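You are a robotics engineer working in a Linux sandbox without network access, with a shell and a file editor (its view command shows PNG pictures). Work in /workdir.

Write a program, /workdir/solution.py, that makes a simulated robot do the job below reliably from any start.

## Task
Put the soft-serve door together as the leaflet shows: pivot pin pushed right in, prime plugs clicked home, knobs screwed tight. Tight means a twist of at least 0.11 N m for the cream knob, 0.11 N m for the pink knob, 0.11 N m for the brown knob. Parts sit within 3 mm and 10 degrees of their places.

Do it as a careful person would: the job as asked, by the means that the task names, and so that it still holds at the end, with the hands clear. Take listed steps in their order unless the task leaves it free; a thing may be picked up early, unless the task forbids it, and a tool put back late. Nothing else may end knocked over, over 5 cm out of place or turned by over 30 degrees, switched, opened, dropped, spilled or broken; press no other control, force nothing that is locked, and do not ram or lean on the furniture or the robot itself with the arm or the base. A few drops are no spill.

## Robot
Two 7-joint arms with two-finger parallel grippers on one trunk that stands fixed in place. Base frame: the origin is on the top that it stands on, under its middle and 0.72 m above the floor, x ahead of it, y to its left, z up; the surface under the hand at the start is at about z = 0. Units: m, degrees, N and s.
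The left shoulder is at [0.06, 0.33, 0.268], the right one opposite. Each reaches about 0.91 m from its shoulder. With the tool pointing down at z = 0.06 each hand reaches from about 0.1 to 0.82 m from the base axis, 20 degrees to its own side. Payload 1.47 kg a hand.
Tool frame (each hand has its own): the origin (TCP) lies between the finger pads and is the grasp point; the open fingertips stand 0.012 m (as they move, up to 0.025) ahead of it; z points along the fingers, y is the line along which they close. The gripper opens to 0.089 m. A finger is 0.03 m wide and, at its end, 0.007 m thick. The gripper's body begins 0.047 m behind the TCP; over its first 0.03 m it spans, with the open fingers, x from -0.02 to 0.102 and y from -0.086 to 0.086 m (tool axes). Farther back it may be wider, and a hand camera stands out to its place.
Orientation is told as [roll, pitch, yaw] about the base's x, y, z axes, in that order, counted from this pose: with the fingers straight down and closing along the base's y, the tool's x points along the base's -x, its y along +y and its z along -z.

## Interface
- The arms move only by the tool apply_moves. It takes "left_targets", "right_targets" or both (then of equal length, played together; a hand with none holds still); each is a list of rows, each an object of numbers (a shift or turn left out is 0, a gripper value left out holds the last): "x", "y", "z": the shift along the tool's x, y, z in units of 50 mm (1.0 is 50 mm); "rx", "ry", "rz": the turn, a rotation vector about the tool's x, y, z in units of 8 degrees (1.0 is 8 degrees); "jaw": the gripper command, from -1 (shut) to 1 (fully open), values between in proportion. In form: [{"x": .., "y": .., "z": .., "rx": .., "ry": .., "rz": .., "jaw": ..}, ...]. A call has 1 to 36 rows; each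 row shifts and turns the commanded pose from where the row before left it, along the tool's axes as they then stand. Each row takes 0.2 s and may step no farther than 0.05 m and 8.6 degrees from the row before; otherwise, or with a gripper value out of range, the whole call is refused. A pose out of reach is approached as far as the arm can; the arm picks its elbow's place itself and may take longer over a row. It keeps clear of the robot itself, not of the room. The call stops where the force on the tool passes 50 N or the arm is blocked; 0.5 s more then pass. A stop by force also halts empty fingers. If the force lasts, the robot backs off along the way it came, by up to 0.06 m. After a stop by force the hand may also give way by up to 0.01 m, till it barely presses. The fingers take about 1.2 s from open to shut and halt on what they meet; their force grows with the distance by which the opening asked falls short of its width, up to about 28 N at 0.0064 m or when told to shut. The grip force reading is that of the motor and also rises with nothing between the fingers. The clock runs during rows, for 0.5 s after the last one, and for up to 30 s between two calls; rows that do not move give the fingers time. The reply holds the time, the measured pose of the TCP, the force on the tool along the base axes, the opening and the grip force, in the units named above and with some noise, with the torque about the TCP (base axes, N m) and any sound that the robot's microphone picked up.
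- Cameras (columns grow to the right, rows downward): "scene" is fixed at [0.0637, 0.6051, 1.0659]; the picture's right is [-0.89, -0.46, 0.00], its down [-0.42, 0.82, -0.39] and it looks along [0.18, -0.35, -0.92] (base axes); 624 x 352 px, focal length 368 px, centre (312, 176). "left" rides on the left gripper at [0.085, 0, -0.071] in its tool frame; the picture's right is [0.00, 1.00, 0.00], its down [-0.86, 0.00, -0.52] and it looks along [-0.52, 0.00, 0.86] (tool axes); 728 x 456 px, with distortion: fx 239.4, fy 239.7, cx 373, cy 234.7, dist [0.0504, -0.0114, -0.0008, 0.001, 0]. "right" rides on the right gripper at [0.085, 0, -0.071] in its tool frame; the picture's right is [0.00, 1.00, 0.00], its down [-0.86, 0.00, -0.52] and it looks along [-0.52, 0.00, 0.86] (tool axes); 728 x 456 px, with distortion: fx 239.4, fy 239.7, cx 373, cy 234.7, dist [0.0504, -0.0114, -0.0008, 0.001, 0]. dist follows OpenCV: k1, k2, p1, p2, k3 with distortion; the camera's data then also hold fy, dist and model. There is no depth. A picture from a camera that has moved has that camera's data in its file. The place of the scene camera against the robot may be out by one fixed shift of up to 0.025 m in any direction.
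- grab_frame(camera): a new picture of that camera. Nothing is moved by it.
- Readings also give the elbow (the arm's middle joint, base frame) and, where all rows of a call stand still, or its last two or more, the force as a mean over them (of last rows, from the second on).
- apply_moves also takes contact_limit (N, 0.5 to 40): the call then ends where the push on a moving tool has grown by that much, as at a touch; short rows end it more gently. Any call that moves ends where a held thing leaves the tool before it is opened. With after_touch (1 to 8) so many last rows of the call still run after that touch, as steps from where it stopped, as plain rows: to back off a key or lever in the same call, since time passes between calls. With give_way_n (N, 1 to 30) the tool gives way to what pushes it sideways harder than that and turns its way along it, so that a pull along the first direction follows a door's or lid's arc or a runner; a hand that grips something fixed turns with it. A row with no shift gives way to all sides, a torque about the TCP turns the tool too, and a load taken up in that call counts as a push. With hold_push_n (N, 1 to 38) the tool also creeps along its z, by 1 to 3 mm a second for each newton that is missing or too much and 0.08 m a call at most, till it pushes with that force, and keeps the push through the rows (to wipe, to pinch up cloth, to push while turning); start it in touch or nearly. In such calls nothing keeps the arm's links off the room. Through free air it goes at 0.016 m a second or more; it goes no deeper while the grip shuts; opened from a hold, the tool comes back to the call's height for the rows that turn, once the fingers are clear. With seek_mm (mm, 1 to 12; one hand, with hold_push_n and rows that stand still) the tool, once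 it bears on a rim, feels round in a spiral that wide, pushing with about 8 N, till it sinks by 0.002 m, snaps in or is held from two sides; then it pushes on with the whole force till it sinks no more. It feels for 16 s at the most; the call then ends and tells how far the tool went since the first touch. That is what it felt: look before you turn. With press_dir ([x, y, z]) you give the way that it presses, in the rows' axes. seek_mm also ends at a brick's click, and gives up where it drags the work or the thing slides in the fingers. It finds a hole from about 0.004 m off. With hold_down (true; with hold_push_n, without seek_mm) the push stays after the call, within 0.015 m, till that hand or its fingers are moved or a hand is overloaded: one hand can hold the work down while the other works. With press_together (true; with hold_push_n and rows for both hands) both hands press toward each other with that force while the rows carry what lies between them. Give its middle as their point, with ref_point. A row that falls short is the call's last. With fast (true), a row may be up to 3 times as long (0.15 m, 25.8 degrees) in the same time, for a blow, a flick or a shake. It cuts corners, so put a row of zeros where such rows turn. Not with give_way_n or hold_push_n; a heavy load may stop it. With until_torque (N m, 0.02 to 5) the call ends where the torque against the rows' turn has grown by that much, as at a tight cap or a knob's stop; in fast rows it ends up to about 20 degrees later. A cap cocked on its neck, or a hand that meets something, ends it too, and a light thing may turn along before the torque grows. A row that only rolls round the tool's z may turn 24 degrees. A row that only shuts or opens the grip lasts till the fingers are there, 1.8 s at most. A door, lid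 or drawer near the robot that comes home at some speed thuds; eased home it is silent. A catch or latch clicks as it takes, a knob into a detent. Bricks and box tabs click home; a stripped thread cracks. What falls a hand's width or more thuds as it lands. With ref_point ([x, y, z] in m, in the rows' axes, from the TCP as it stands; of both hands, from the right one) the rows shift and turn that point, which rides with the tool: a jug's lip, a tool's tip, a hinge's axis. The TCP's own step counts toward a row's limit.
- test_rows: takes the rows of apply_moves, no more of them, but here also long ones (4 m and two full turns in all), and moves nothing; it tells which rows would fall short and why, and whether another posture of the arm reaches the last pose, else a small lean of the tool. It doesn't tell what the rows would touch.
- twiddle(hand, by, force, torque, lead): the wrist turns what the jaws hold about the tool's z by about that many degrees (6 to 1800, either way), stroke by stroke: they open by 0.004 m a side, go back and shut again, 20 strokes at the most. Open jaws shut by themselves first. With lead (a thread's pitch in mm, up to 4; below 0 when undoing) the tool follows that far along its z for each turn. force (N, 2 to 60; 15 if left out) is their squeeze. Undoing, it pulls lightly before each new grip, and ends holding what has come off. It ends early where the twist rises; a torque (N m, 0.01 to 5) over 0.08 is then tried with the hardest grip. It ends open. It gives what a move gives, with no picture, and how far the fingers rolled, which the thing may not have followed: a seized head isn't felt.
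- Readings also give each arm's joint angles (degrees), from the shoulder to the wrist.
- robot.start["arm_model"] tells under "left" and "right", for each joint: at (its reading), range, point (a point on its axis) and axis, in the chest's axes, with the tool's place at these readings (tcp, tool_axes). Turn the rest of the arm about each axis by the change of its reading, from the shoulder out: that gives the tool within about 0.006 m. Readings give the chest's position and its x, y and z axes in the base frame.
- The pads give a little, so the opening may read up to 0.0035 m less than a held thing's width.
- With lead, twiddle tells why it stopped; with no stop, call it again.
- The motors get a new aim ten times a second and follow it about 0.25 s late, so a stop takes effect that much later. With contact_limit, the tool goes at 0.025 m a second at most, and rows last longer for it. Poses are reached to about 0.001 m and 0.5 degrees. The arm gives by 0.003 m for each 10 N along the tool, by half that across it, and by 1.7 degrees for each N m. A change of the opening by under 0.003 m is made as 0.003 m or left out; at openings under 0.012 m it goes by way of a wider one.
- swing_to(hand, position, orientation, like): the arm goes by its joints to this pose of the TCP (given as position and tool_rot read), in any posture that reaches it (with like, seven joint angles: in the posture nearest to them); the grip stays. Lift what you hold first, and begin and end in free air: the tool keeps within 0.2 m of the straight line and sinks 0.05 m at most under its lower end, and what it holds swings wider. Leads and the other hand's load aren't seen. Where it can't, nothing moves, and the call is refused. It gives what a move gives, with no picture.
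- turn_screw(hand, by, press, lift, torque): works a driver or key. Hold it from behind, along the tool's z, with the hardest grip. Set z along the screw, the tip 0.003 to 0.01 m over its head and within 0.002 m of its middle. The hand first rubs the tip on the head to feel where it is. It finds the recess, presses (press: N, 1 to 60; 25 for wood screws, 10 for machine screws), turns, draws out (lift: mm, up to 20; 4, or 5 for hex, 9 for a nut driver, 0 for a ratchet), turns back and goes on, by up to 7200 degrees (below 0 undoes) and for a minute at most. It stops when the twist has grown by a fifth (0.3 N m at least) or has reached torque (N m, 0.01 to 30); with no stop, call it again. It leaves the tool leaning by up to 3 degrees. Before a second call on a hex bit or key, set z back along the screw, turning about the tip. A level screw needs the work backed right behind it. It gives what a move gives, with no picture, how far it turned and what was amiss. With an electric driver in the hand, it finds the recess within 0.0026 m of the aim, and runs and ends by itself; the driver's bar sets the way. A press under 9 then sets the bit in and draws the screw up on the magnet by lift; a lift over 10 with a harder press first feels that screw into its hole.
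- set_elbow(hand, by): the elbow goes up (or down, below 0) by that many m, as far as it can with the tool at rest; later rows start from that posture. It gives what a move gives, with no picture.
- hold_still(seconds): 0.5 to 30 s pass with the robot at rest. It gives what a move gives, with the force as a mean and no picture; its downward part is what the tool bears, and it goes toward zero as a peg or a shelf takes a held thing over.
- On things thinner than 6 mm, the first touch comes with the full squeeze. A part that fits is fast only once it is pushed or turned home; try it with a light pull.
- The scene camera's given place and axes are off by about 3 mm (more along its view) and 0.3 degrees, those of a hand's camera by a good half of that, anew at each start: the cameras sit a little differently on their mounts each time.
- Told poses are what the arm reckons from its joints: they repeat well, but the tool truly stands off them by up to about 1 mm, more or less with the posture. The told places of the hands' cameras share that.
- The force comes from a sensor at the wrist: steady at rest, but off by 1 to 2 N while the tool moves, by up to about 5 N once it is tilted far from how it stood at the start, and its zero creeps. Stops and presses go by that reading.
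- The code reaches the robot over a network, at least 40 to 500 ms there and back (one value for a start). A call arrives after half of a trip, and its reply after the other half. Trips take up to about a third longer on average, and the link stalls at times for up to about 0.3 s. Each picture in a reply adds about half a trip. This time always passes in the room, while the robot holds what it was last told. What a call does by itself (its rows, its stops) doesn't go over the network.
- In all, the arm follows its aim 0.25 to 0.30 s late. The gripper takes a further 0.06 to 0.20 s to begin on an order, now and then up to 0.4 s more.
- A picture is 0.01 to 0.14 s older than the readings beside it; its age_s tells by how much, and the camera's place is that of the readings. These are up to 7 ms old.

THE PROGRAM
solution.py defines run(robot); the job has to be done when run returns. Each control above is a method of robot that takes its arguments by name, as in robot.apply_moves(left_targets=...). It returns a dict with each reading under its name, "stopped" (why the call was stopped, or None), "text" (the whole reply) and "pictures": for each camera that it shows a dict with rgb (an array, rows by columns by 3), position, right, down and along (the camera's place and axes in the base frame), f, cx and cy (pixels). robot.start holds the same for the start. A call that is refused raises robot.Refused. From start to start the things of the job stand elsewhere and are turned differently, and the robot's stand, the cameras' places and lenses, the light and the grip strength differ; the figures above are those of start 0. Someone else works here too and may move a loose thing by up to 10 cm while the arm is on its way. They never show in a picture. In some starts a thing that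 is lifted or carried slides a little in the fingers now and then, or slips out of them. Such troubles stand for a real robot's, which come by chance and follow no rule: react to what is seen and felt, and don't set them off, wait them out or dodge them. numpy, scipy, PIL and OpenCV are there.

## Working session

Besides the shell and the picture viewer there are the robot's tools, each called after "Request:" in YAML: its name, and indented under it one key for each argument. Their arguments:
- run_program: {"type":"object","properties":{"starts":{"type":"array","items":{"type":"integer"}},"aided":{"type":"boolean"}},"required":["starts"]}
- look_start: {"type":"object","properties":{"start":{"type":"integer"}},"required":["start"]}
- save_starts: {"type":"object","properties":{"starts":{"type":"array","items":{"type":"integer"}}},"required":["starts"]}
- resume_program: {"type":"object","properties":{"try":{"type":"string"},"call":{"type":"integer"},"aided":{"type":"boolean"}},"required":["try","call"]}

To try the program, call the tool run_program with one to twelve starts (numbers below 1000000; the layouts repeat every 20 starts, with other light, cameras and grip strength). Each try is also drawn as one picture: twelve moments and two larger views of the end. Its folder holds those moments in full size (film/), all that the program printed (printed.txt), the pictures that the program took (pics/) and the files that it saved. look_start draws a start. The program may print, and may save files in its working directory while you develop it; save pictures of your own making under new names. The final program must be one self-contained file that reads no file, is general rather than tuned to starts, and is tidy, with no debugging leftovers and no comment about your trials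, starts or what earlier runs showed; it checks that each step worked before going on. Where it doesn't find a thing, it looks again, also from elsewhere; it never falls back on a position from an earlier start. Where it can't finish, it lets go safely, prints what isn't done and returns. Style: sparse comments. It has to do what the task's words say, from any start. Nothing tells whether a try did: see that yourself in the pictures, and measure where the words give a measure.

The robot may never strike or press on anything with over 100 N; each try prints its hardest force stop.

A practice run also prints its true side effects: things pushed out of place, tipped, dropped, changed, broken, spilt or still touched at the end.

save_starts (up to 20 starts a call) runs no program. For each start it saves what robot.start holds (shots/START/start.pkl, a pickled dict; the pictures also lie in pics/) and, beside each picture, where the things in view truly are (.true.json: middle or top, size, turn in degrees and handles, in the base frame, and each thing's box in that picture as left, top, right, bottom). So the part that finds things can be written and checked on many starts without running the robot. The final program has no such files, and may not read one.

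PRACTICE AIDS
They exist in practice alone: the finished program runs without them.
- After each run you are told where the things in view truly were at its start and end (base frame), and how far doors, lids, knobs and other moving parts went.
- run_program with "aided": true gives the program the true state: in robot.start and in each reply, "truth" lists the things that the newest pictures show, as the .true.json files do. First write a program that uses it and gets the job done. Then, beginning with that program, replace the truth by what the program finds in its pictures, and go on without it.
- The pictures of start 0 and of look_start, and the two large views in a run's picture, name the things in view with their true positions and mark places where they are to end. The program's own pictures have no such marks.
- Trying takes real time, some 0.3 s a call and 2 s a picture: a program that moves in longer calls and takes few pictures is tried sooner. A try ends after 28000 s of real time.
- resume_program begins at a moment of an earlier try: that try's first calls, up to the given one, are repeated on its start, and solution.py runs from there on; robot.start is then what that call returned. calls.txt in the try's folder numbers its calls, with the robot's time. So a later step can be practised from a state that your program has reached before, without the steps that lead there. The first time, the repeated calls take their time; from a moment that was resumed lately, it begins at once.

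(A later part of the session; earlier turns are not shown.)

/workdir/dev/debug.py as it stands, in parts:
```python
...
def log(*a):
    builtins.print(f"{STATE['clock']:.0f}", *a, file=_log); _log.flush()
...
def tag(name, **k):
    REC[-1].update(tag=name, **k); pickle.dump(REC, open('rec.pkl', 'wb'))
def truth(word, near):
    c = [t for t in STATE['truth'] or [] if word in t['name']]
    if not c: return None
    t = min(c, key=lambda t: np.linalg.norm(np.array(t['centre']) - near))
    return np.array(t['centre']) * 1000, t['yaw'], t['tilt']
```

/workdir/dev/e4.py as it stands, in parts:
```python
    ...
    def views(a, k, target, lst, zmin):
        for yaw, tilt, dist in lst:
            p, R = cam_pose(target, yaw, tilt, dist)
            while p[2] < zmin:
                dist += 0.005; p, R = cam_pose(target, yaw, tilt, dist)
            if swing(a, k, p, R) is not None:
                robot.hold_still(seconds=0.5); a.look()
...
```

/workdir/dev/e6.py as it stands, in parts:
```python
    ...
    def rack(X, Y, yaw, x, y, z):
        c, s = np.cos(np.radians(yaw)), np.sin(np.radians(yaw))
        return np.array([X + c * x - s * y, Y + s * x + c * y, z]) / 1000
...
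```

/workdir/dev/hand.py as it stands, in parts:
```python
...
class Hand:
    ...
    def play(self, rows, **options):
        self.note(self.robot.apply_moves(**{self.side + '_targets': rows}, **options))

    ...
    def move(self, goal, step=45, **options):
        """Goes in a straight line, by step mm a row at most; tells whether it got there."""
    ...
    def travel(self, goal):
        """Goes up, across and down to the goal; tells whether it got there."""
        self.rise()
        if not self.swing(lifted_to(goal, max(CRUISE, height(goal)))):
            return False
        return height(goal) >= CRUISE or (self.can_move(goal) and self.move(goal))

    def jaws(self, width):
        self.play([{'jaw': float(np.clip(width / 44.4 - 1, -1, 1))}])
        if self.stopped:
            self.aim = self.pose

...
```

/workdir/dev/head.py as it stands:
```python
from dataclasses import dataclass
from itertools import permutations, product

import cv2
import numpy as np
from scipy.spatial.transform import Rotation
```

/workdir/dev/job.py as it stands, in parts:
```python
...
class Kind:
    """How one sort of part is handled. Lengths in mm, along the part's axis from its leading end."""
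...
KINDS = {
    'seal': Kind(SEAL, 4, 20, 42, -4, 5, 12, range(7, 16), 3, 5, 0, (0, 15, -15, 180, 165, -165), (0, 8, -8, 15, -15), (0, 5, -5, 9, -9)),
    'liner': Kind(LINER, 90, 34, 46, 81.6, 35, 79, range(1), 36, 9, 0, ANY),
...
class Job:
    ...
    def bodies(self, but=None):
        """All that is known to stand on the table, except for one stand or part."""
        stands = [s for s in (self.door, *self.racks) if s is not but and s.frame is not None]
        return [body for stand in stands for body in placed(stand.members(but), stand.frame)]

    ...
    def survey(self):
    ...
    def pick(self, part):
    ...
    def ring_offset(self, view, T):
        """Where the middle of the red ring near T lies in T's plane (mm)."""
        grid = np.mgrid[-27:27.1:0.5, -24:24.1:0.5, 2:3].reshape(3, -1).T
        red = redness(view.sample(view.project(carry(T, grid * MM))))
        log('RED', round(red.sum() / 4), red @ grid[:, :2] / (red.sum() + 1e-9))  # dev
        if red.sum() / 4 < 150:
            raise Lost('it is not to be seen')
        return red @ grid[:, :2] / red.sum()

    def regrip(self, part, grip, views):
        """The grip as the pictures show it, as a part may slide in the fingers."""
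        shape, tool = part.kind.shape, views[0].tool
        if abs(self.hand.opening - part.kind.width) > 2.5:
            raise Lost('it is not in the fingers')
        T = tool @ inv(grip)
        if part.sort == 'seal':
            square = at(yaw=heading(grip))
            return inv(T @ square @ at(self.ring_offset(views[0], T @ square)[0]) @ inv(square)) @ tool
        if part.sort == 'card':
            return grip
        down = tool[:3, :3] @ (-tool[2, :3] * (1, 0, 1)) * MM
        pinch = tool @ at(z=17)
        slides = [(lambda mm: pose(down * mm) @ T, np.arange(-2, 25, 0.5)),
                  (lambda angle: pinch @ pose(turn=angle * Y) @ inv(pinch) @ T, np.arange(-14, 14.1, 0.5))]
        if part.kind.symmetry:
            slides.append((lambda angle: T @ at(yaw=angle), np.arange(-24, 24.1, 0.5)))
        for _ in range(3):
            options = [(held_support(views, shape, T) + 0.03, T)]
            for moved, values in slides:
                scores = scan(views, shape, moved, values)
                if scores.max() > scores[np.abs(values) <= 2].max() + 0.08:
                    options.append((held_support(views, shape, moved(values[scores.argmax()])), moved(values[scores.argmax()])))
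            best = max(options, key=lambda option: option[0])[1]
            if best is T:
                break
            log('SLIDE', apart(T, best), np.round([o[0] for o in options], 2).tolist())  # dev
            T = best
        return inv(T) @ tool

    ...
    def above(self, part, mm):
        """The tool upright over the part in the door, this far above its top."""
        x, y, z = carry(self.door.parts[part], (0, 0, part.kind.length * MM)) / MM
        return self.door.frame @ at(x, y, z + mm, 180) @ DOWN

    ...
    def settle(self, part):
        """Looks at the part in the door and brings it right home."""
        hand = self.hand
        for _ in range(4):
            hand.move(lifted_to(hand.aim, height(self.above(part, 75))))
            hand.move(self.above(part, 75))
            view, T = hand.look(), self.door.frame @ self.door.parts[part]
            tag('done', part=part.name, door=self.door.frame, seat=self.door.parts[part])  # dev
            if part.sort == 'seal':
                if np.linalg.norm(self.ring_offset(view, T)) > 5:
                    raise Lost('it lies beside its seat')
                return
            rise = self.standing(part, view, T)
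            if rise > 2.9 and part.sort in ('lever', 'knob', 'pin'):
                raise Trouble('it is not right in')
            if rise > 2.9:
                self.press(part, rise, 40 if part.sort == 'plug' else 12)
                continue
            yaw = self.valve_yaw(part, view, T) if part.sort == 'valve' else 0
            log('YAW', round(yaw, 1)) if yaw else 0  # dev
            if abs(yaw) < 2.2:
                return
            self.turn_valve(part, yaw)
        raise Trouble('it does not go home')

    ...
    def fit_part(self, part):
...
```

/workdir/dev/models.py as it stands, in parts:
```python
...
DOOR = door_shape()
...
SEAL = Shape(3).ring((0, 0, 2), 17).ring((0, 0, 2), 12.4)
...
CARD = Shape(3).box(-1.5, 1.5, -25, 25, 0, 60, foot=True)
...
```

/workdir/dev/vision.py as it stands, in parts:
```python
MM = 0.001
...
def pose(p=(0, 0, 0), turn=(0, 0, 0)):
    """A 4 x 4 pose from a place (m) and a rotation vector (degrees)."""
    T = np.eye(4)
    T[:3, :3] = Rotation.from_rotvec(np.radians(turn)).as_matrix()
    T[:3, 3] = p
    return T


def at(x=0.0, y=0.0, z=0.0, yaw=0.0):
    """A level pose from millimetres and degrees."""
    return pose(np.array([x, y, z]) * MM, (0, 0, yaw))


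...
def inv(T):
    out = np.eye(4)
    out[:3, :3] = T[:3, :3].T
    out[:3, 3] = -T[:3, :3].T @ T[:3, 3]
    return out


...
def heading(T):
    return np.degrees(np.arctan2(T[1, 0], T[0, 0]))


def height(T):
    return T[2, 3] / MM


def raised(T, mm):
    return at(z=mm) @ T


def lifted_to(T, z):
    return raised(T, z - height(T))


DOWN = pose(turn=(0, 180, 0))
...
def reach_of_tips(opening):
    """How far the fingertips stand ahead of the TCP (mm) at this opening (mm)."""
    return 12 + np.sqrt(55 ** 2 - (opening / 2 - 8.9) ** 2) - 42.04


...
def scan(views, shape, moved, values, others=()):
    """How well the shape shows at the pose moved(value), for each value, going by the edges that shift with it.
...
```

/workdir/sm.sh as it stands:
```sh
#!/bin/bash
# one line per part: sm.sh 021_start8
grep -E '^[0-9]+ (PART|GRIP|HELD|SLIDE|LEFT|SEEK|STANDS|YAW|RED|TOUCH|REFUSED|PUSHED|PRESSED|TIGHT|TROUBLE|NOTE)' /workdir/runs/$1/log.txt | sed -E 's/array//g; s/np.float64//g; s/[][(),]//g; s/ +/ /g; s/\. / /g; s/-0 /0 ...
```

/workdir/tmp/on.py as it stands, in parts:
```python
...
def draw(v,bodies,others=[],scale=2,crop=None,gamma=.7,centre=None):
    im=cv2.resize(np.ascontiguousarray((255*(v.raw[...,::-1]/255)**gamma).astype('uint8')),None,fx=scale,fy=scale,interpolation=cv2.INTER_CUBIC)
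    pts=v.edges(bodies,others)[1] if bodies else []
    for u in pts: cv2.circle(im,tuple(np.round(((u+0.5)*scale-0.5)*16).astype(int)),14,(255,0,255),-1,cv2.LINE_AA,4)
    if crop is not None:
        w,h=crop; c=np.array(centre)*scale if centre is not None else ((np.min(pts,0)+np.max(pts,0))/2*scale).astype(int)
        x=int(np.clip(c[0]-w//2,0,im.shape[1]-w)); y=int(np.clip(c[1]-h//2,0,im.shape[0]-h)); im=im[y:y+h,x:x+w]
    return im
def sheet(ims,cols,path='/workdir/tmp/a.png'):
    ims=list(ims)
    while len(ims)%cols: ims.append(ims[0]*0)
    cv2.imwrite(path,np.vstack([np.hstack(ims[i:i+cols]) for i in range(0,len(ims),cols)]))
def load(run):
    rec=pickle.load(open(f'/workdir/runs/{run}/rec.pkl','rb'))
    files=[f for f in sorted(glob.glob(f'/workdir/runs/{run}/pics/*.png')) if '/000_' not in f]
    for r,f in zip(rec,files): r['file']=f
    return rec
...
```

Request:
resume_program:
  try: "026_start11"
  call: 54
  aided: true

```text
start 11: the program ran to its end; ended at 133 s after 29 calls; force stops 0; side effects: none; picture: runs/028_start11/film.png
truly, at the start (base frame, m): spout seal middle [0.334, 0.102, 0.021], turned -94.0 degrees; spout liner middle [0.239, 0.134, 0.052], turned -93.0 degrees; draw valve middle [0.184, 0.136, 0.048], turned -93.0 degrees; draw lever middle [0.154, -0.511, 0.042], turned -90.0 degrees; spout seal middle [0.33, 0.047, 0.021], turned -94.0 degrees; spout liner middle [0.237, 0.079, 0.052], turned -93.0 degrees; draw valve middle [0.182, 0.081, 0.048], turned -93.0 degrees; draw lever middle [0.154, -0.566, 0.042], turned -90.0 degrees; spout seal middle [0.327, -0.008, 0.021], turned -94.0 degrees; spout liner middle [0.234, 0.024, 0.052], turned -93.0 degrees; draw valve middle [0.179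, 0.026, 0.048], turned -93.0 degrees; draw lever middle [0.155, -0.621, 0.042], turned -90.0 degrees; pivot pin middle [0.264, -0.569, 0.032], turned 14.0 degrees; vanilla card middle [0.084, -0.606, 0.045], turned -90.0 degrees; chocolate card middle [0.084, -0.526, 0.045], turned -90.0 degrees; cream knob middle [0.209, -0.566, 0.039], turned -90.0 degrees
truly, at the end (base frame, m): spout seal middle [0.233, -0.195, 0.125], turned -76.0 degrees; spout liner middle [0.239, 0.134, 0.052], turned -93.0 degrees; draw valve middle [0.184, 0.136, 0.048], turned -93.0 degrees; draw lever middle [0.154, -0.511, 0.042], turned -90.0 degrees; spout seal middle [0.33, 0.047, 0.021], turned -94.0 degrees; spout liner middle [0.237, 0.079, 0.052], turned -93.0 degrees; draw valve middle [0.182, 0.081, 0.048], turned -93.0 degrees; draw lever middle [0.154, -0.566, 0.042], turned -90.0 degrees; spout seal middle [0.327, -0.008, 0.021], turned -94.0 degrees; spout liner middle [0.234, 0.024, 0.052], turned -93.0 degrees; draw valve middle [0.179, 0.026, 0.048], turned -93.0 degrees; draw lever middle [0.155, -0.621, 0.042], turned -90.0 degrees; pivot pin middle [0.264, -0.569, 0.032], turned 14.0 degrees; vanilla card middle [0.084, -0.606, 0.045], turned -90.0 degrees; chocolate card middle [0.084, -0.526, 0.045], turned -90.0 degrees; cream knob middle [0.209, -0.566, 0.039], turned -90.0 degrees
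```

```bash
cd /workdir && grep -E 'RING|RED|FIND' runs/028_start11/log.txt runs/027_start19/log.txt | cut -c1-220; sed -n '/RING first/,/RING slid/p' runs/028_start11/log.txt | cut -c1-200
```

```text
runs/028_start11/log.txt:90 FIND door [ 234.4 -250.    -0.8    0. ] [(np.float64(0.72), 577), (np.float64(0.72), 577), (np.float64(0.72), 577)]
runs/028_start11/log.txt:93 FIND seal rack [330.2  48.2  -1.   -3.9] [(np.float64(0.72), 888), (np.float64(0.72), 888), (np.float64(0.72), 888)]
runs/028_start11/log.txt:93 FIND valve rack [181.3  82.7  -0.7  -2.6] [(np.float64(0.84), 2290), (np.float64(0.84), 2291), (np.float64(0.84), 2290)]
runs/028_start11/log.txt:93 FIND lever rack [ 137.8 -565.8   -1.6    0.1] [(np.float64(0.79), 1366), (np.float64(0.79), 1366), (np.float64(0.79), 1366)]
runs/028_start11/log.txt:121 RED 622 [-6.3 -2.1]
runs/028_start11/log.txt:121 RING first [-6.3 -2.1] (array([-4.4, -2.1,  4. ]), 9)
runs/028_start11/log.txt:133 RED 655 [-4.8 -0. ]
runs/028_start11/log.txt:133 RING slid [-4.8 -0. ] (array([-2.4, -0.1,  3. ]), 5)
runs/027_start19/log.txt:135 FIND door [ 234.6 -249.    -0.9    0.1] [(np.float64(0.72), 574), (np.float64(0.72), 574), (np.float64(0.72), 574)]
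runs/027_start19/log.txt:138 FIND seal rack [415.   37.9  -3.  -11.7] [(np.float64(0.28), 888), (np.float64(0.36), 888), (np.float64(0.29), 888)]
121 RING first [-6.3 -2.1] (array([-4.4, -2.1,  4. ]), 9)
123     jaws<slide [ 235.5 -194.8  200.8    0.1    0.1  179.8] w 44.9 0.0 F [-0.1, -0.2, 0.3] q [ 27 -54   9 162   8  72  30] 
124     move<slide [ 231.2 -197.1  162.2    0.2   -0.   179.8] w 44.9 0.1 F [0.1, 0.0, 0.2] q [ 28 -53  10 168   9  65  30] 
126     move<slide [ 231.2 -197.2  150.4    0.1    0.1  179.8] w 44.9 0.1 F [-0.1, 0.0, 0.5] q [ 28 -52  10 170   9  62  30] 
127     jaws<slide [ 231.2 -197.2  150.6    0.1    0.1  179.8] w 30.0 0.3 F [-0.1, -0.2, 0.6] q [ 28 -52  10 170   9  62  30] 
129     move<slide [ 235.3 -194.9  150.3    0.2   -0.   179.8] w 30.0 1.1 F [-0.2, -1.9, 0.7] q [ 28 -51  10 169   9  62  30] 
130     slide<run [ 235.4 -194.7  150.4    0.1    0.1  179.8] w 41.9 0.1 F [0.0, -0.2, 0.3] q [ 28 -51  10 169   9  62  30] 
132     move<look [ 236.2 -194.5  200.5    0.1    0.2  179.8] w 41.9 0.0 F [0.0, -0.1, 0.2] q [ 28 -54   8 162   7  71  31] 
133     move<look [ 236.  -194.5  200.8    0.1    0.1  179.8] w 41.9 0.0 F [0.1, -0.1, 0.0] q [ 28 -54   8 162   7  72  31] 
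133     picture 6
133 RED 655 [-4.8 -0. ]
133 RING slid [-4.8 -0. ] (array([-2.4, -0.1,  3. ]), 5)
```

```bash
cd /workdir && cat > dev/e17.py <<'E'


def run(robot):
    job = Job(robot)
    job.survey()
    hand, door = job.hand, job.door
    def look(part, name):
        hand.move(lifted_to(hand.aim, height(job.above(part, 75))))
        hand.move(job.above(part, 75))
        view = hand.look(); tag(name, part=part.name)
        T = door.frame @ part.seat
        try: off = job.ring_offset(view, T @ at(z=1.5))
        except Lost: off = None
        t = truth('seal', T[:3, 3])
        log('RING', name, off, t and (t[0] - T[:3, 3] / MM, t[2]))
        return off
    def tips(part, x, y, z, w):
        return door.frame @ part.seat @ at(x, y, 3 + z + reach_of_tips(w), 180) @ DOWN
    def slide(part, a, w):
        hand.jaws(44)
        x = max(a[0], -4.5)
        hand.move(tips(part, x, a[1], 12, w))
        hand.move(tips(part, x, a[1], 0.3, w), 3, contact_limit=4)
        hand.jaws(w)
        hand.move(tips(part, x - a[0], 0, 0.3, w), 2, contact_limit=5)
        hand.play([{'jaw': v / 44.4 - 1} for v in (30, 34, 38, 42)])
    def press(part):
        hand.move(tips(part, 0, 0, 12, 22))
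        hand.jaws(22)
        hand.move(tips(part, 0, 0, -3, 22), 1.5, contact_limit=6)
    for part, off in zip(job.todo[:2], ((-4, 1), (6, -3))):
        grip, seat, short = job.pick(part)
        hand.travel(door.frame @ seat @ at(*off, short + 30) @ grip)
        hand.move(door.frame @ seat @ at(*off, short) @ grip, contact_limit=4)
        hand.jaws(44)
        door.parts[part] = part.seat
        off = look(part, 'first')
        for k in range(3):
            if np.linalg.norm(off) < 1.5: break
            if np.linalg.norm(off) > 4:
                slide(part, off, 25); off = look(part, 'slid')
            else:
                press(part); off = look(part, 'pressed')
    part = job.todo[2]
    grip, seat, short = job.pick(part)
    spot = np.array([350., -90.])
    def low(z, w): return at(*spot, z + reach_of_tips(w), 180) @ DOWN
    hand.travel(low(20, 20))
    for w in (20, 16, 12, 8, 22, 18, 14):
        hand.move(low(1, 20), 3, contact_limit=3); hand.jaws(48); hand.move(low(40, 20)); hand.look(); tag('table')
        t = truth('seal', np.r_[spot * MM, 0]); spot = t[0][:2]
        hand.move(low(6, 48)); hand.move(low(-3, 48), 1.5, contact_limit=3)
        log('TOUCHED', height(hand.aim) - reach_of_tips(48))
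        hand.move(raised(hand.aim, 1.5)); hand.jaws(w)
        hand.move(raised(hand.aim, 20), 3); hand.move(raised(hand.aim, 100)); hand.move(raised(hand.aim, -80)); hand.look(); tag('lifted')
        log('RING picked', w, hand.opening, truth('seal', hand.pose[:3, 3]), hand.pose[:3, 3] / MM - (0, 0, reach_of_tips(w)))
E
./mk.sh head.py debug.py vision.py models.py hand.py job.py e17.py
```

```text
(no output)
```

Request:
run_program:
  starts: [11]
  aided: true

```text
start 11: the program crashed; ended at 309 s after 210 calls; force stops 0; side effects: none; picture: runs/029_start11/film.png
truly, at the start (base frame, m): spout seal middle [0.334, 0.102, 0.021], turned -94.0 degrees; spout liner middle [0.239, 0.134, 0.052], turned -93.0 degrees; draw valve middle [0.184, 0.136, 0.048], turned -93.0 degrees; draw lever middle [0.154, -0.511, 0.042], turned -90.0 degrees; spout seal middle [0.33, 0.047, 0.021], turned -94.0 degrees; spout liner middle [0.237, 0.079, 0.052], turned -93.0 degrees; draw valve middle [0.182, 0.081, 0.048], turned -93.0 degrees; draw lever middle [0.154, -0.566, 0.042], turned -90.0 degrees; spout seal middle [0.327, -0.008, 0.021], turned -94.0 degrees; spout liner middle [0.234, 0.024, 0.052], turned -93.0 degrees; draw valve middle [0.179, 0.026, 0.048], turned -93.0 degrees; draw lever middle [0.155, -0.621, 0.042], turned -90.0 degrees; pivot pin middle [0.264, -0.569, 0.032], turned 14.0 degrees; vanilla card middle [0.084, -0.606, 0.045], turned -90.0 degrees; chocolate card middle [0.084, -0.526, 0.045], turned -90.0 degrees; cream knob middle [0.209, -0.566, 0.039], turned -90.0 degrees
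truly, at the end (base frame, m): spout seal middle [0.231, -0.195, 0.126], turned -102.0 degrees; spout liner middle [0.239, 0.134, 0.052], turned -93.0 degrees; draw valve middle [0.184, 0.136, 0.048], turned -93.0 degrees; spout seal middle [0.24, -0.25, 0.126], turned -90.0 degrees; spout liner middle [0.237, 0.079, 0.052], turned -93.0 degrees; draw valve middle [0.182, 0.081, 0.048], turned -93.0 degrees; spout seal middle [0.323, -0.212, 0.018], turned 10.0 degrees; spout liner middle [0.234, 0.024, 0.052], turned -93.0 degrees; draw valve middle [0.179, 0.026, 0.048], turned -93.0 degrees; pivot pin middle [0.264, -0.569, 0.032], turned 14.0 degrees; chocolate card middle [0.084, -0.526, 0.045], turned -90.0 degrees; prime plug middle [0.133, 0.112, 0.039], turned -93.0 degrees; prime plug middle [0.131, 0.056, 0.039], turned -93.0 degrees; seal rest middle [0.33, 0.047, 0.01], turned -94.0 degrees; valve rack middle [0.187, 0.081, 0.021], turned -93.0 degrees; door leaflet middle [0.492, -0.348, 0.133], turned -77.0 degrees
Traceback (most recent call last):
  File "solution.py", line 1145, in run
    hand.move(raised(hand.aim, 20), 3); hand.move(raised(hand.aim, 100)); hand.move(raised(hand.aim, -80)); hand.look(); tag('lifted')
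                                        ~~~~~~~~~^^^^^^^^^^^^^^^^^^^^^^^
  File "solution.py", line 582, in move
    self.play(self.rows(goal, step), **options)
    ~~~~~~~~~^^^^^^^^^^^^^^^^^^^^^^^^^^^^^^^^^^
  File "solution.py", line 574, in play
    self.note(self.robot.apply_moves(**{self.side + '_targets': rows}, **options))
    ~~~~~~~~~^^^^^^^^^^^^^^^^^^^^^^^^^^^^^^^^^^^^^^^^^^^^^^^^^^^^^^^^^^^^^^^^^^^^^
  File "solution.py", line 521, in note
    raise Lost('it slipped out of the fingers')
<run_path>.Lost: it slipped out of the fingers
```

```bash
cd /workdir && grep -E 'RING|TOUCHED' runs/029_start11/log.txt | cut -c1-220
```

```text
64 RING first [-6.   1.7] (array([-4.6,  2. ,  4. ]), 10)
76 RING slid [-6.3  1.4] (array([-4.6,  2. ,  4. ]), 10)
88 RING slid [-5.8 -0.2] (array([-4.6, -0. ,  3. ]), 8)
99 RING slid [-6.4 -0.4] (array([-4.6, -0. ,  4. ]), 8)
131 RING first [ 3.9 -4.4] (array([ 5.5, -4. ,  4. ]), 14)
143 RING slid [ 3.7 -0.3] (array([ 5.5, -0. ,  4. ]), 11)
151 RING pressed [ 3.6 -0.4] (array([ 5.5, -0. ,  4. ]), 10)
158 RING pressed [ 3.1 -0.3] (array([ 4.5, -0. ,  4. ]), 10)
195 TOUCHED 0.35342325315430756
203 RING picked 20 20.799999999999997 (array([350., -91.,  42.]), -90.0, 0) [350.  -90.6  39.9]
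213 TOUCHED 0.453423253154309
220 RING picked 16 17.5 (array([350., -91.,  42.]), -90.0, 0) [350.  -90.9  39.7]
231 TOUCHED 0.453423253154309
239 RING picked 12 16.5 (array([350., -90.,  42.]), -95.0, 1) [351.1 -89.6  40.5]
249 TOUCHED 0.5534232531543068
256 RING picked 8 15.8 (array([350., -90.,  42.]), -99.0, 0) [351.2 -90.   40.7]
267 TOUCHED 0.6534232531543083
274 RING picked 22 22.1 (array([351., -90.,   2.]), -105.0, 0) [351.8 -89.8  40.4]
285 TOUCHED 0.5534232531543068
292 RING picked 18 18.8 (array([350., -90.,  42.]), -105.0, 1) [350.7 -89.5  40. ]
302 TOUCHED 0.35342325315430756
```

```bash
cd /workdir
python3 - <<'E'
import re
s=open('dev/job.py').read()
s=s.replace("""            square = at(yaw=heading(grip))
            return inv(T @ square @ at(self.ring_offset(views[0], T @ square)[0]) @ inv(square)) @ tool
        if part.sort == 'card':
""","""            self.ring_offset(views[0], T)
        if part.sort in ('seal', 'card'):
""")
s=s.replace("'seal': Kind(SEAL, 4, 20, 42, -4, 5, 12, range(7, 16), 3, 5,","'seal': Kind(SEAL, 4, 19, 42, -4, 5, 12, range(7, 16), 7, 4,")
s=s.replace("-24:24.1:0.5, 2:3]","-24:24.1:0.5, 3:4]")
s=s.replace("self.ring_offset(view, T)) > 5:","self.ring_offset(view, T)) > 7:")
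open('dev/job.py','w').write(s)
E
cat >> dev/debug.py <<'E'
def skip(job, n):
    for part in job.todo[:n]:
        del part.rack.parts[part]; job.door.parts[part] = part.seat
E
cat > dev/e18.py <<'E'


def run(robot):
    job = Job(robot)
    skip(job, 3)
    job.racks = job.racks[1:]
    job.survey()
    for part in job.todo[3:5]:
        log('PART', part.name)
        job.fit_part(part)
E
./mk.sh head.py debug.py vision.py models.py hand.py job.py e18.py; tail -1 runs/029_start11/calls.txt; tail -1 runs/026_start1/calls.txt; for s in 1 3; do grep -B3 -A3 -E '^[0-9]+ LEFT' <(sed -n '/PART vanilla/,/PART left plug/p' runs/026_start$s/log.txt) | grep -v -E 'picture|RED|--' | cut -c1-130; done
```

```text
210 308.8 s apply_moves
487 683.3 s grab_frame
577     move<insert [277.9 305.3 206.6   0.1  -0.2  89.8] w 2.8 25.5 F [0.2, -0.3, 0.9] q [  8 -54  -1 162  -1  73 -82] 
580     move<insert [277.9 305.4 188.4   0.1  -0.2  89.8] w 2.8 25.0 F [-0.1, -0.1, 1.4] q [  8 -53  -1 164  -1  69 -82] stopped i
580 LEFT -0.1
581     move<insert [278.  305.4 189.5  -0.   -0.2  89.8] w 2.8 24.4 F [-0.1, -0.1, 1.2] q [  8 -54  -1 164  -1  69 -82] 
582     jaws<insert [278.1 305.4 189.5  -0.   -0.2  89.8] w 18.0 0.1 F [0.1, -0.3, 1.2] q [  8 -54  -1 164  -1  69 -82] 
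584     move<settle [277.6 305.6 256.9  -0.1  -0.2  89.8] w 18.0 0.0 F [0.1, -0.5, 0.5] q [  9 -54  -1 154  -1  81 -82] 
614     move<insert [278.2 195.  206.7   0.1  -0.2  90.3] w 2.8 24.6 F [-0.2, -0.1, 0.5] q [ 32 -44   0 157   0  67 -58] 
617     move<insert [278.6 194.4 188.7   0.1  -0.2  90.3] w 2.8 25.0 F [0.2, 0.4, 1.6] q [ 32 -42   0 159   0  64 -58] stopped in 
617 LEFT 0.2
618     move<insert [277.9 194.3 189.4  -0.   -0.3  90.2] w 2.8 24.8 F [0.1, 0.2, 0.9] q [ 32 -43   0 159   0  64 -58] 
619     jaws<insert [277.9 194.4 189.3   0.1  -0.2  90.2] w 18.0 0.0 F [0.1, -0.1, 0.9] q [ 32 -43   0 159   0  64 -58] 
620     move<settle [277.6 194.6 256.4  -0.   -0.1  90.3] w 18.0 0.0 F [0.2, -0.3, 0.7] q [ 32 -45   0 149   0  76 -58] 
713     move<insert [278.1 312.3 207.8   0.2  15.9  89.9] w 2.7 24.4 F [-0.1, 0.5, 0.3] q [ -11  -52    0  161   16   75 -106] 
717     move<insert [277.9 312.1 189.8   0.2  16.   89.9] w 2.7 25.2 F [-0.2, 0.4, 1.0] q [ -11  -52    0  164   16   72 -107] sto
717 LEFT 0.2
718     move<insert [277.8 311.9 190.6   0.2  15.9  89.9] w 2.7 24.5 F [0.0, 0.4, 0.4] q [ -11  -52    0  164   16   72 -107] 
719     jaws<insert [277.8 311.9 190.3   0.2  15.9  89.9] w 18.0 0.1 F [0.0, 0.4, 0.4] q [ -11  -52    0  164   16   72 -107] 
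721     move<settle [277.5 312.1 257.5  -0.   15.9  89.9] w 18.0 0.0 F [-0.3, 0.6, 0.3] q [ -10  -53   -1  154   15   83 -104] 
760     move<insert [277.7 194.8 206.6  -0.1   0.4  90.2] w 2.7 24.9 F [-0.3, 0.5, 0.0] q [ 32 -44   0 157   0  67 -58] 
764     move<insert [278.  194.7 188.6  -0.1   0.3  90.2] w 2.7 25.4 F [-0.4, 0.4, 1.2] q [ 32 -43   0 159   0  63 -58] stopped in
764 LEFT 0.2
765     move<insert [278.2 194.5 189.5  -0.1   0.4  90.2] w 2.7 24.6 F [0.0, 0.2, 0.1] q [ 32 -43   0 159   0  64 -58] 
766     jaws<insert [278.  194.7 189.1  -0.1   0.4  90.2] w 18.0 0.1 F [-0.1, 0.3, 0.2] q [ 32 -43   0 159   0  64 -58] 
768     move<settle [277.6 194.8 257.2  -0.2   0.4  90.2] w 18.0 0.0 F [0.0, 0.2, 0.0] q [ 32 -46   0 150   0  76 -58] 
```

Request:
resume_program:
  try: "029_start11"
  call: 209
  aided: true

```text
start 11: the program crashed; ended at 309 s after 1 calls; force stops 0; side effects: none; picture: runs/030_start11/film.png
truly, at the start (base frame, m): spout seal middle [0.334, 0.102, 0.021], turned -94.0 degrees; spout liner middle [0.239, 0.134, 0.052], turned -93.0 degrees; draw valve middle [0.184, 0.136, 0.048], turned -93.0 degrees; draw lever middle [0.154, -0.511, 0.042], turned -90.0 degrees; spout seal middle [0.33, 0.047, 0.021], turned -94.0 degrees; spout liner middle [0.237, 0.079, 0.052], turned -93.0 degrees; draw valve middle [0.182, 0.081, 0.048], turned -93.0 degrees; draw lever middle [0.154, -0.566, 0.042], turned -90.0 degrees; spout seal middle [0.327, -0.008, 0.021], turned -94.0 degrees; spout liner middle [0.234, 0.024, 0.052], turned -93.0 degrees; draw valve middle [0.179, 0.026, 0.048], turned -93.0 degrees; draw lever middle [0.155, -0.621, 0.042], turned -90.0 degrees; pivot pin middle [0.264, -0.569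, 0.032], turned 14.0 degrees; vanilla card middle [0.084, -0.606, 0.045], turned -90.0 degrees; chocolate card middle [0.084, -0.526, 0.045], turned -90.0 degrees; cream knob middle [0.209, -0.566, 0.039], turned -90.0 degrees
truly, at the end (base frame, m): spout seal middle [0.231, -0.195, 0.126], turned -102.0 degrees; spout liner middle [0.239, 0.134, 0.052], turned -93.0 degrees; draw valve middle [0.184, 0.136, 0.048], turned -93.0 degrees; draw lever middle [0.154, -0.511, 0.042], turned -90.0 degrees; spout seal middle [0.24, -0.25, 0.126], turned -90.0 degrees; spout liner middle [0.237, 0.079, 0.052], turned -93.0 degrees; draw valve middle [0.182, 0.081, 0.048], turned -93.0 degrees; draw lever middle [0.154, -0.566, 0.042], turned -90.0 degrees; spout seal middle [0.466, -0.037, 0.009], turned -141.0 degrees; spout liner middle [0.234, 0.024, 0.052], turned -93.0 degrees; draw valve middle [0.179, 0.026, 0.048], turned -93.0 degrees; draw lever middle [0.155, -0.621, 0.042], turned -90.0 degrees; pivot pin middle [0.264, -0.569, 0.032], turned 14.0 degrees; vanilla card middle [0.084, -0.606, 0.045], turned -90.0 degrees; chocolate card middle [0.084, -0.526, 0.045], turned -90.0 degrees; cream knob middle [0.209, -0.566, 0.039], turned -90.0 degrees
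Traceback (most recent call last):
  File "solution.py", line 1099, in run
    job.survey()
    ~~~~~~~~~~^^
  File "solution.py", line 731, in survey
    hand.travel(at(320, 300 * np.sign(hand.base[1]), 360, 180) @ DOWN)
    ~~~~~~~~~~~^^^^^^^^^^^^^^^^^^^^^^^^^^^^^^^^^^^^^^^^^^^^^^^^^^^^^^^
  File "solution.py", line 606, in travel
    self.rise()
    ~~~~~~~~~^^
  File "solution.py", line 602, in rise
    self.move(lifted_to(self.aim, CRUISE))
    ~~~~~~~~~^^^^^^^^^^^^^^^^^^^^^^^^^^^^^
  File "solution.py", line 585, in move
    self.play(self.rows(goal, step), **options)
    ~~~~~~~~~^^^^^^^^^^^^^^^^^^^^^^^^^^^^^^^^^^
  File "solution.py", line 577, in play
    self.note(self.robot.apply_moves(**{self.side + '_targets': rows}, **options))
    ~~~~~~~~~^^^^^^^^^^^^^^^^^^^^^^^^^^^^^^^^^^^^^^^^^^^^^^^^^^^^^^^^^^^^^^^^^^^^^
  File "solution.py", line 524, in note
    raise Lost('it slipped out of the fingers')
<run_path>.Lost: it slipped out of the fingers
```

```bash
cd /workdir && ./sm.sh 030_start11; cat > dev/e19.py <<'E'


def run(robot):
    job = Job(robot)
    skip(job, 15)
    job.racks = ()
    job.survey()
    hand = job.hand
    for part in job.todo[13:15]:
        T = job.door.frame @ part.seat
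        grip = part.grip(-90, 0, 0)
        def look():
            hand.move(lifted_to(hand.aim, height(job.above(part, 75))))
            hand.move(job.above(part, 75))
            view = hand.look(); tag('done', part=part.name, door=job.door.frame, seat=part.seat)
            values = np.arange(-9, 9.1, 0.5)
            scores = scan([view], CARD, lambda a: T @ pose(turn=a * Y), values, job.bodies(part))
            log('LEAN', values[scores.argmax()], scores.max().round(2), scores[18].round(2), truth('card', (T @ at(z=30))[:3, 3]))
        look()
        for dx in (0, 0.6, -0.6, 1.2):
            hand.jaws(24)
            hand.move(raised(T @ grip, 40)); hand.move(T @ at(dx) @ grip, contact_limit=4)
            hand.jaws(5.5); log('LEAN w', dx, hand.opening)
            hand.jaws(20)
            look()
E
./mk.sh head.py debug.py vision.py models.py hand.py job.py e19.py
```

```text
(no output)
```

Request:
resume_program:
  try: "026_start1"
  call: 487
  aided: true

```text
start 1: the program ran to its end; ended at 820 s after 83 calls; force stops 0; side effects: none; picture: runs/031_start1/film.png
truly, at the start (base frame, m): spout seal middle [0.327, 0.556, 0.021], turned -109.0 degrees; spout liner middle [0.108, 0.602, 0.052], turned -76.0 degrees; draw valve middle [0.054, 0.589, 0.048], turned -76.0 degrees; draw lever middle [0.201, 0.01, 0.042], turned -77.0 degrees; spout seal middle [0.309, 0.504, 0.021], turned -109.0 degrees; spout liner middle [0.121, 0.549, 0.052], turned -76.0 degrees; draw valve middle [0.067, 0.536, 0.048], turned -76.0 degrees; draw lever middle [0.213, -0.044, 0.042], turned -77.0 degrees; spout seal middle [0.291, 0.452, 0.021], turned -109.0 degrees; spout liner middle [0.134, 0.495, 0.052], turned -76.0 degrees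; draw valve middle [0.08, 0.482, 0.048], turned -76.0 degrees; draw lever middle [0.225, -0.098, 0.042], turned -77.0 degrees; pivot pin middle [0.321, -0.023, 0.032], turned 26.0 degrees; vanilla card middle [0.153, -0.099, 0.045], turned -77.0 degrees; chocolate card middle [0.136, -0.02, 0.045], turned -77.0 degrees; cream knob middle [0.266, -0.032, 0.039], turned -77.0 degrees
truly, at the end (base frame, m): spout seal middle [0.235, 0.304, 0.124], turned -90.0 degrees; spout liner middle [0.236, 0.305, 0.091], turned -90.0 degrees; draw valve middle [0.236, 0.305, 0.122], turned -90.0 degrees; draw lever middle [0.218, 0.304, 0.173], turned -90.0 degrees; spout seal middle [0.235, 0.25, 0.124], turned -90.0 degrees; spout liner middle [0.235, 0.25, 0.091], turned -90.0 degrees; draw valve middle [0.236, 0.25, 0.122], turned -90.0 degrees; draw lever middle [0.219, 0.251, 0.173], turned -90.0 degrees; spout liner middle [0.236, 0.195, 0.091], turned -90.0 degrees; draw valve middle [0.236, 0.195, 0.122], turned -89.0 degrees; draw lever middle [0.218, 0.195, 0.173], turned -90.0 degrees; pivot pin middle [0.203, 0.237, 0.147], turned 0.0 degrees; vanilla card middle [0.278, 0.305, 0.152], turned -90.0 degrees; chocolate card middle [0.278, 0.194, 0.152], turned -90.0 degrees; cream knob middle [0.266, -0.032, 0.039], turned -77.0 degrees; pink knob middle [0.278, -0.086, 0.039], turned -77.0 degrees
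```

```bash
cd /workdir && grep LEAN runs/031_start1/log.txt | cut -c1-200
```

```text
704 LEAN 3.5 0.84 0.43 (array([280., 305., 152.]), -90.0, 4)
712 LEAN w 0 6.0
718 LEAN -0.5 0.76 0.71 (array([278., 305., 152.]), -90.0, 0)
726 LEAN w 0.6 6.0
732 LEAN -0.5 0.86 0.77 (array([278., 305., 152.]), -90.0, 0)
740 LEAN w -0.6 6.0
746 LEAN -0.5 0.83 0.76 (array([278., 305., 152.]), -90.0, 0)
754 LEAN w 1.2 6.0
760 LEAN 0.0 0.88 0.88 (array([278., 305., 152.]), -90.0, 0)
763 LEAN 3.5 0.54 0.16 (array([281., 194., 152.]), -90.0, 6)
772 LEAN w 0 6.0
778 LEAN 6.5 0.59 0.48 (array([278., 194., 152.]), -90.0, 0)
786 LEAN w 0.6 5.6
792 LEAN -0.5 0.62 0.57 (array([278., 194., 152.]), -90.0, 0)
800 LEAN w -0.6 5.6
806 LEAN 6.5 0.6 0.46 (array([278., 194., 152.]), -90.0, 0)
814 LEAN w 1.2 5.199999999999999
820 LEAN -0.5 0.66 0.55 (array([278., 194., 152.]), -90.0, 0)
```

```bash
cd /workdir && cat > tmp/t12.py <<'E'
exec(open('/workdir/tmp/on.py').read())
rec=load('031_start1'); ims=[]
for i,r in enumerate(rec):
    if r['tag']=='done' and (r['part'][0]=='c' or len(ims)<2):
        v=view(r); T=r['door']@r['seat']
        ims.append(draw(v,[(CARD,T)],[(DOOR,r['door'])],scale=2,crop=(400,330)))
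sheet(ims,4)
E
python3 tmp/t12.py; ./mk.sh head.py debug.py vision.py models.py hand.py job.py e18.py; awk '$2>195 && $2<205' runs/029_start11/calls.txt
```

```text
135 195.9 s apply_moves
136 197.8 s apply_moves
137 200.0 s apply_moves
138 201.4 s apply_moves
139 202.7 s apply_moves
140 203.0 s grab_frame
```

View /workdir/tmp/a.png

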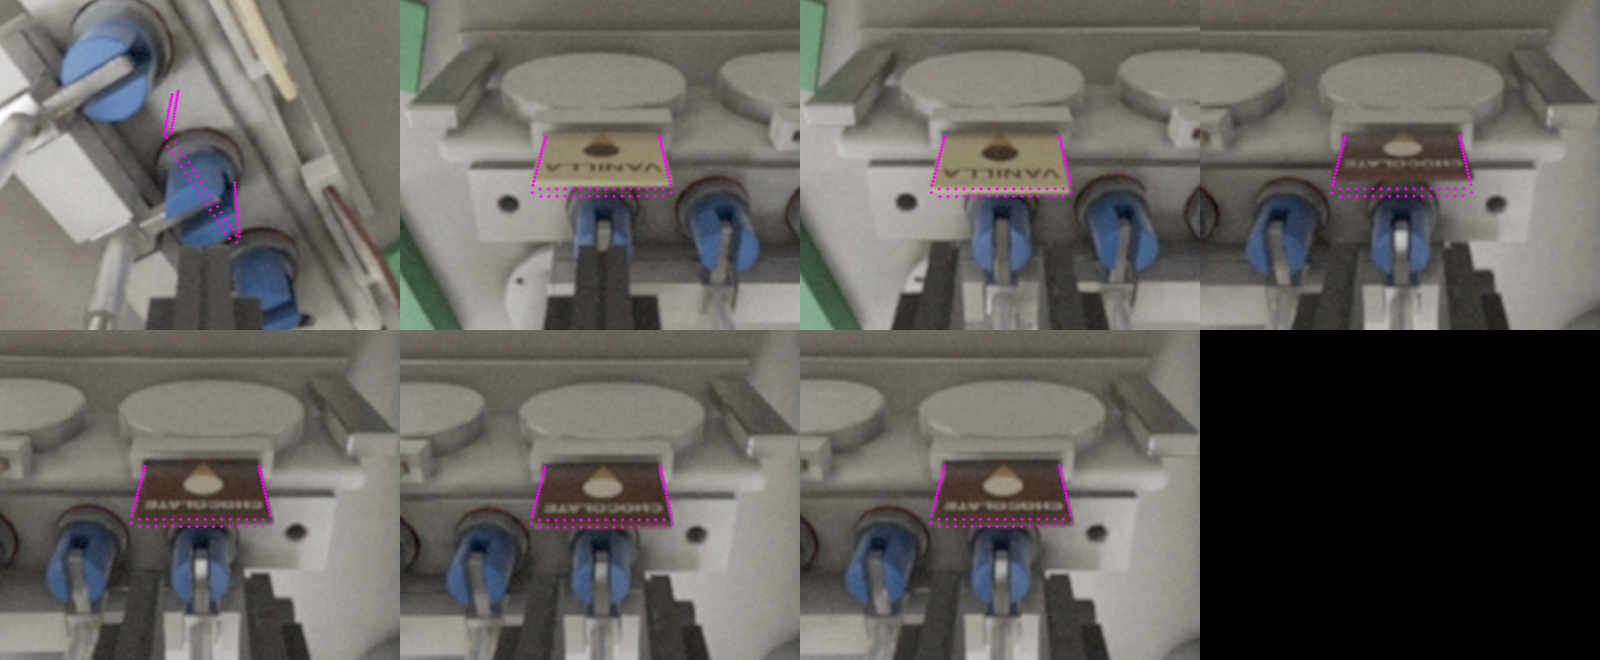

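Request:
resume_program:
  try: "029_start11"
  call: 135
  aided: true

```text
start 11: the program ran to its end; ended at 319 s after 71 calls; force stops 0; side effects: none; picture: runs/032_start11/film.png
truly, at the start (base frame, m): spout seal middle [0.334, 0.102, 0.021], turned -94.0 degrees; spout liner middle [0.239, 0.134, 0.052], turned -93.0 degrees; draw valve middle [0.184, 0.136, 0.048], turned -93.0 degrees; draw lever middle [0.154, -0.511, 0.042], turned -90.0 degrees; spout seal middle [0.33, 0.047, 0.021], turned -94.0 degrees; spout liner middle [0.237, 0.079, 0.052], turned -93.0 degrees; draw valve middle [0.182, 0.081, 0.048], turned -93.0 degrees; draw lever middle [0.154, -0.566, 0.042], turned -90.0 degrees; spout seal middle [0.327, -0.008, 0.021], turned -94.0 degrees; spout liner middle [0.234, 0.024, 0.052], turned -93.0 degrees; draw valve middle [0.179, 0.026, 0.048], turned -93.0 degrees; draw lever middle [0.155, -0.621, 0.042], turned -90.0 degrees; pivot pin middle [0.264, -0.569, 0.032], turned 14.0 degrees; vanilla card middle [0.084, -0.606, 0.045], turned -90.0 degrees; chocolate card middle [0.084, -0.526, 0.045], turned -90.0 degrees; cream knob middle [0.209, -0.566, 0.039], turned -90.0 degrees
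truly, at the end (base frame, m): spout seal middle [0.235, -0.195, 0.124], turned -104.0 degrees; spout liner middle [0.234, -0.195, 0.091], turned -91.0 degrees; draw valve middle [0.184, 0.136, 0.048], turned -93.0 degrees; draw lever middle [0.154, -0.511, 0.042], turned -90.0 degrees; spout seal middle [0.236, -0.25, 0.124], turned -89.0 degrees; spout liner middle [0.236, -0.25, 0.091], turned -84.0 degrees; draw valve middle [0.182, 0.081, 0.048], turned -93.0 degrees; draw lever middle [0.154, -0.566, 0.042], turned -90.0 degrees; spout seal middle [0.35, -0.091, 0.002], turned -90.0 degrees; spout liner middle [0.234, 0.024, 0.052], turned -93.0 degrees; draw valve middle [0.179, 0.026, 0.048], turned -93.0 degrees; draw lever middle [0.155, -0.621, 0.042], turned -90.0 degrees; pivot pin middle [0.264, -0.569, 0.032], turned 14.0 degrees; vanilla card middle [0.084, -0.606, 0.045], turned -90.0 degrees; chocolate card middle [0.084, -0.526, 0.045], turned -90.0 degrees; cream knob middle [0.209, -0.566, 0.039], turned -90.0 degrees
```

```bash
cd /workdir && ./sm.sh 032_start11; grep -E 'move<insert' runs/032_start11/log.txt | cut -c1-120 | tail -12
```

```text
l liner:|H -0.4 -0.2 -0.7 0 0|L 62.1|SEEK -1.9|S 2.5 0.8 0.8 234 -195 91 -91 0|
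m liner:|H 0.4 -0.6 -0.3 0 1|L -0.8|S -0.5 0.93 0.93 236 -250 91 -84 0|

246     move<insert [ 236.2 -195.   271.4    0.     0.3  179.8] w 33.7 27.6 F [0.1, 0.1, -0.2] q [ 38 -54   0 151  -1  8
249     move<insert [ 235.6 -194.7  240.8    0.1    0.3  179.8] w 33.7 28.0 F [0.0, -0.1, 0.0] q [ 38 -54   0 156   0  7
250     move<insert [ 235.1 -194.1  236.9    0.     0.3  179.8] w 33.7 27.5 F [0.2, -0.1, 0.2] q [ 38 -54   0 157   0  7
253     move<insert [ 236.4 -194.   214.     0.     0.4  179.8] w 33.7 27.6 F [0.6, -0.3, -0.1] q [ 39 -54  -1 160  -1  
303     move<insert [ 235.2 -249.9  270.8    0.2    0.2  179.7] w 33.7 27.4 F [0.2, -0.1, -0.2] q [ 25 -61   0 154   0  
306     move<insert [ 235.3 -249.2  241.     0.2    0.2  179.7] w 33.7 27.7 F [0.5, -0.1, -0.2] q [ 25 -62   0 159   0  
307     move<insert [ 235.4 -249.3  236.9    0.2    0.1  179.7] w 33.7 27.6 F [0.1, -0.1, -0.2] q [ 25 -62   0 159   0  
315     move<insert [ 235.2 -249.4  151.4    0.2    0.1  179.7] w 33.3 27.8 F [-0.5, -0.5, 1.2] q [ 24 -61   0 173   0  
```

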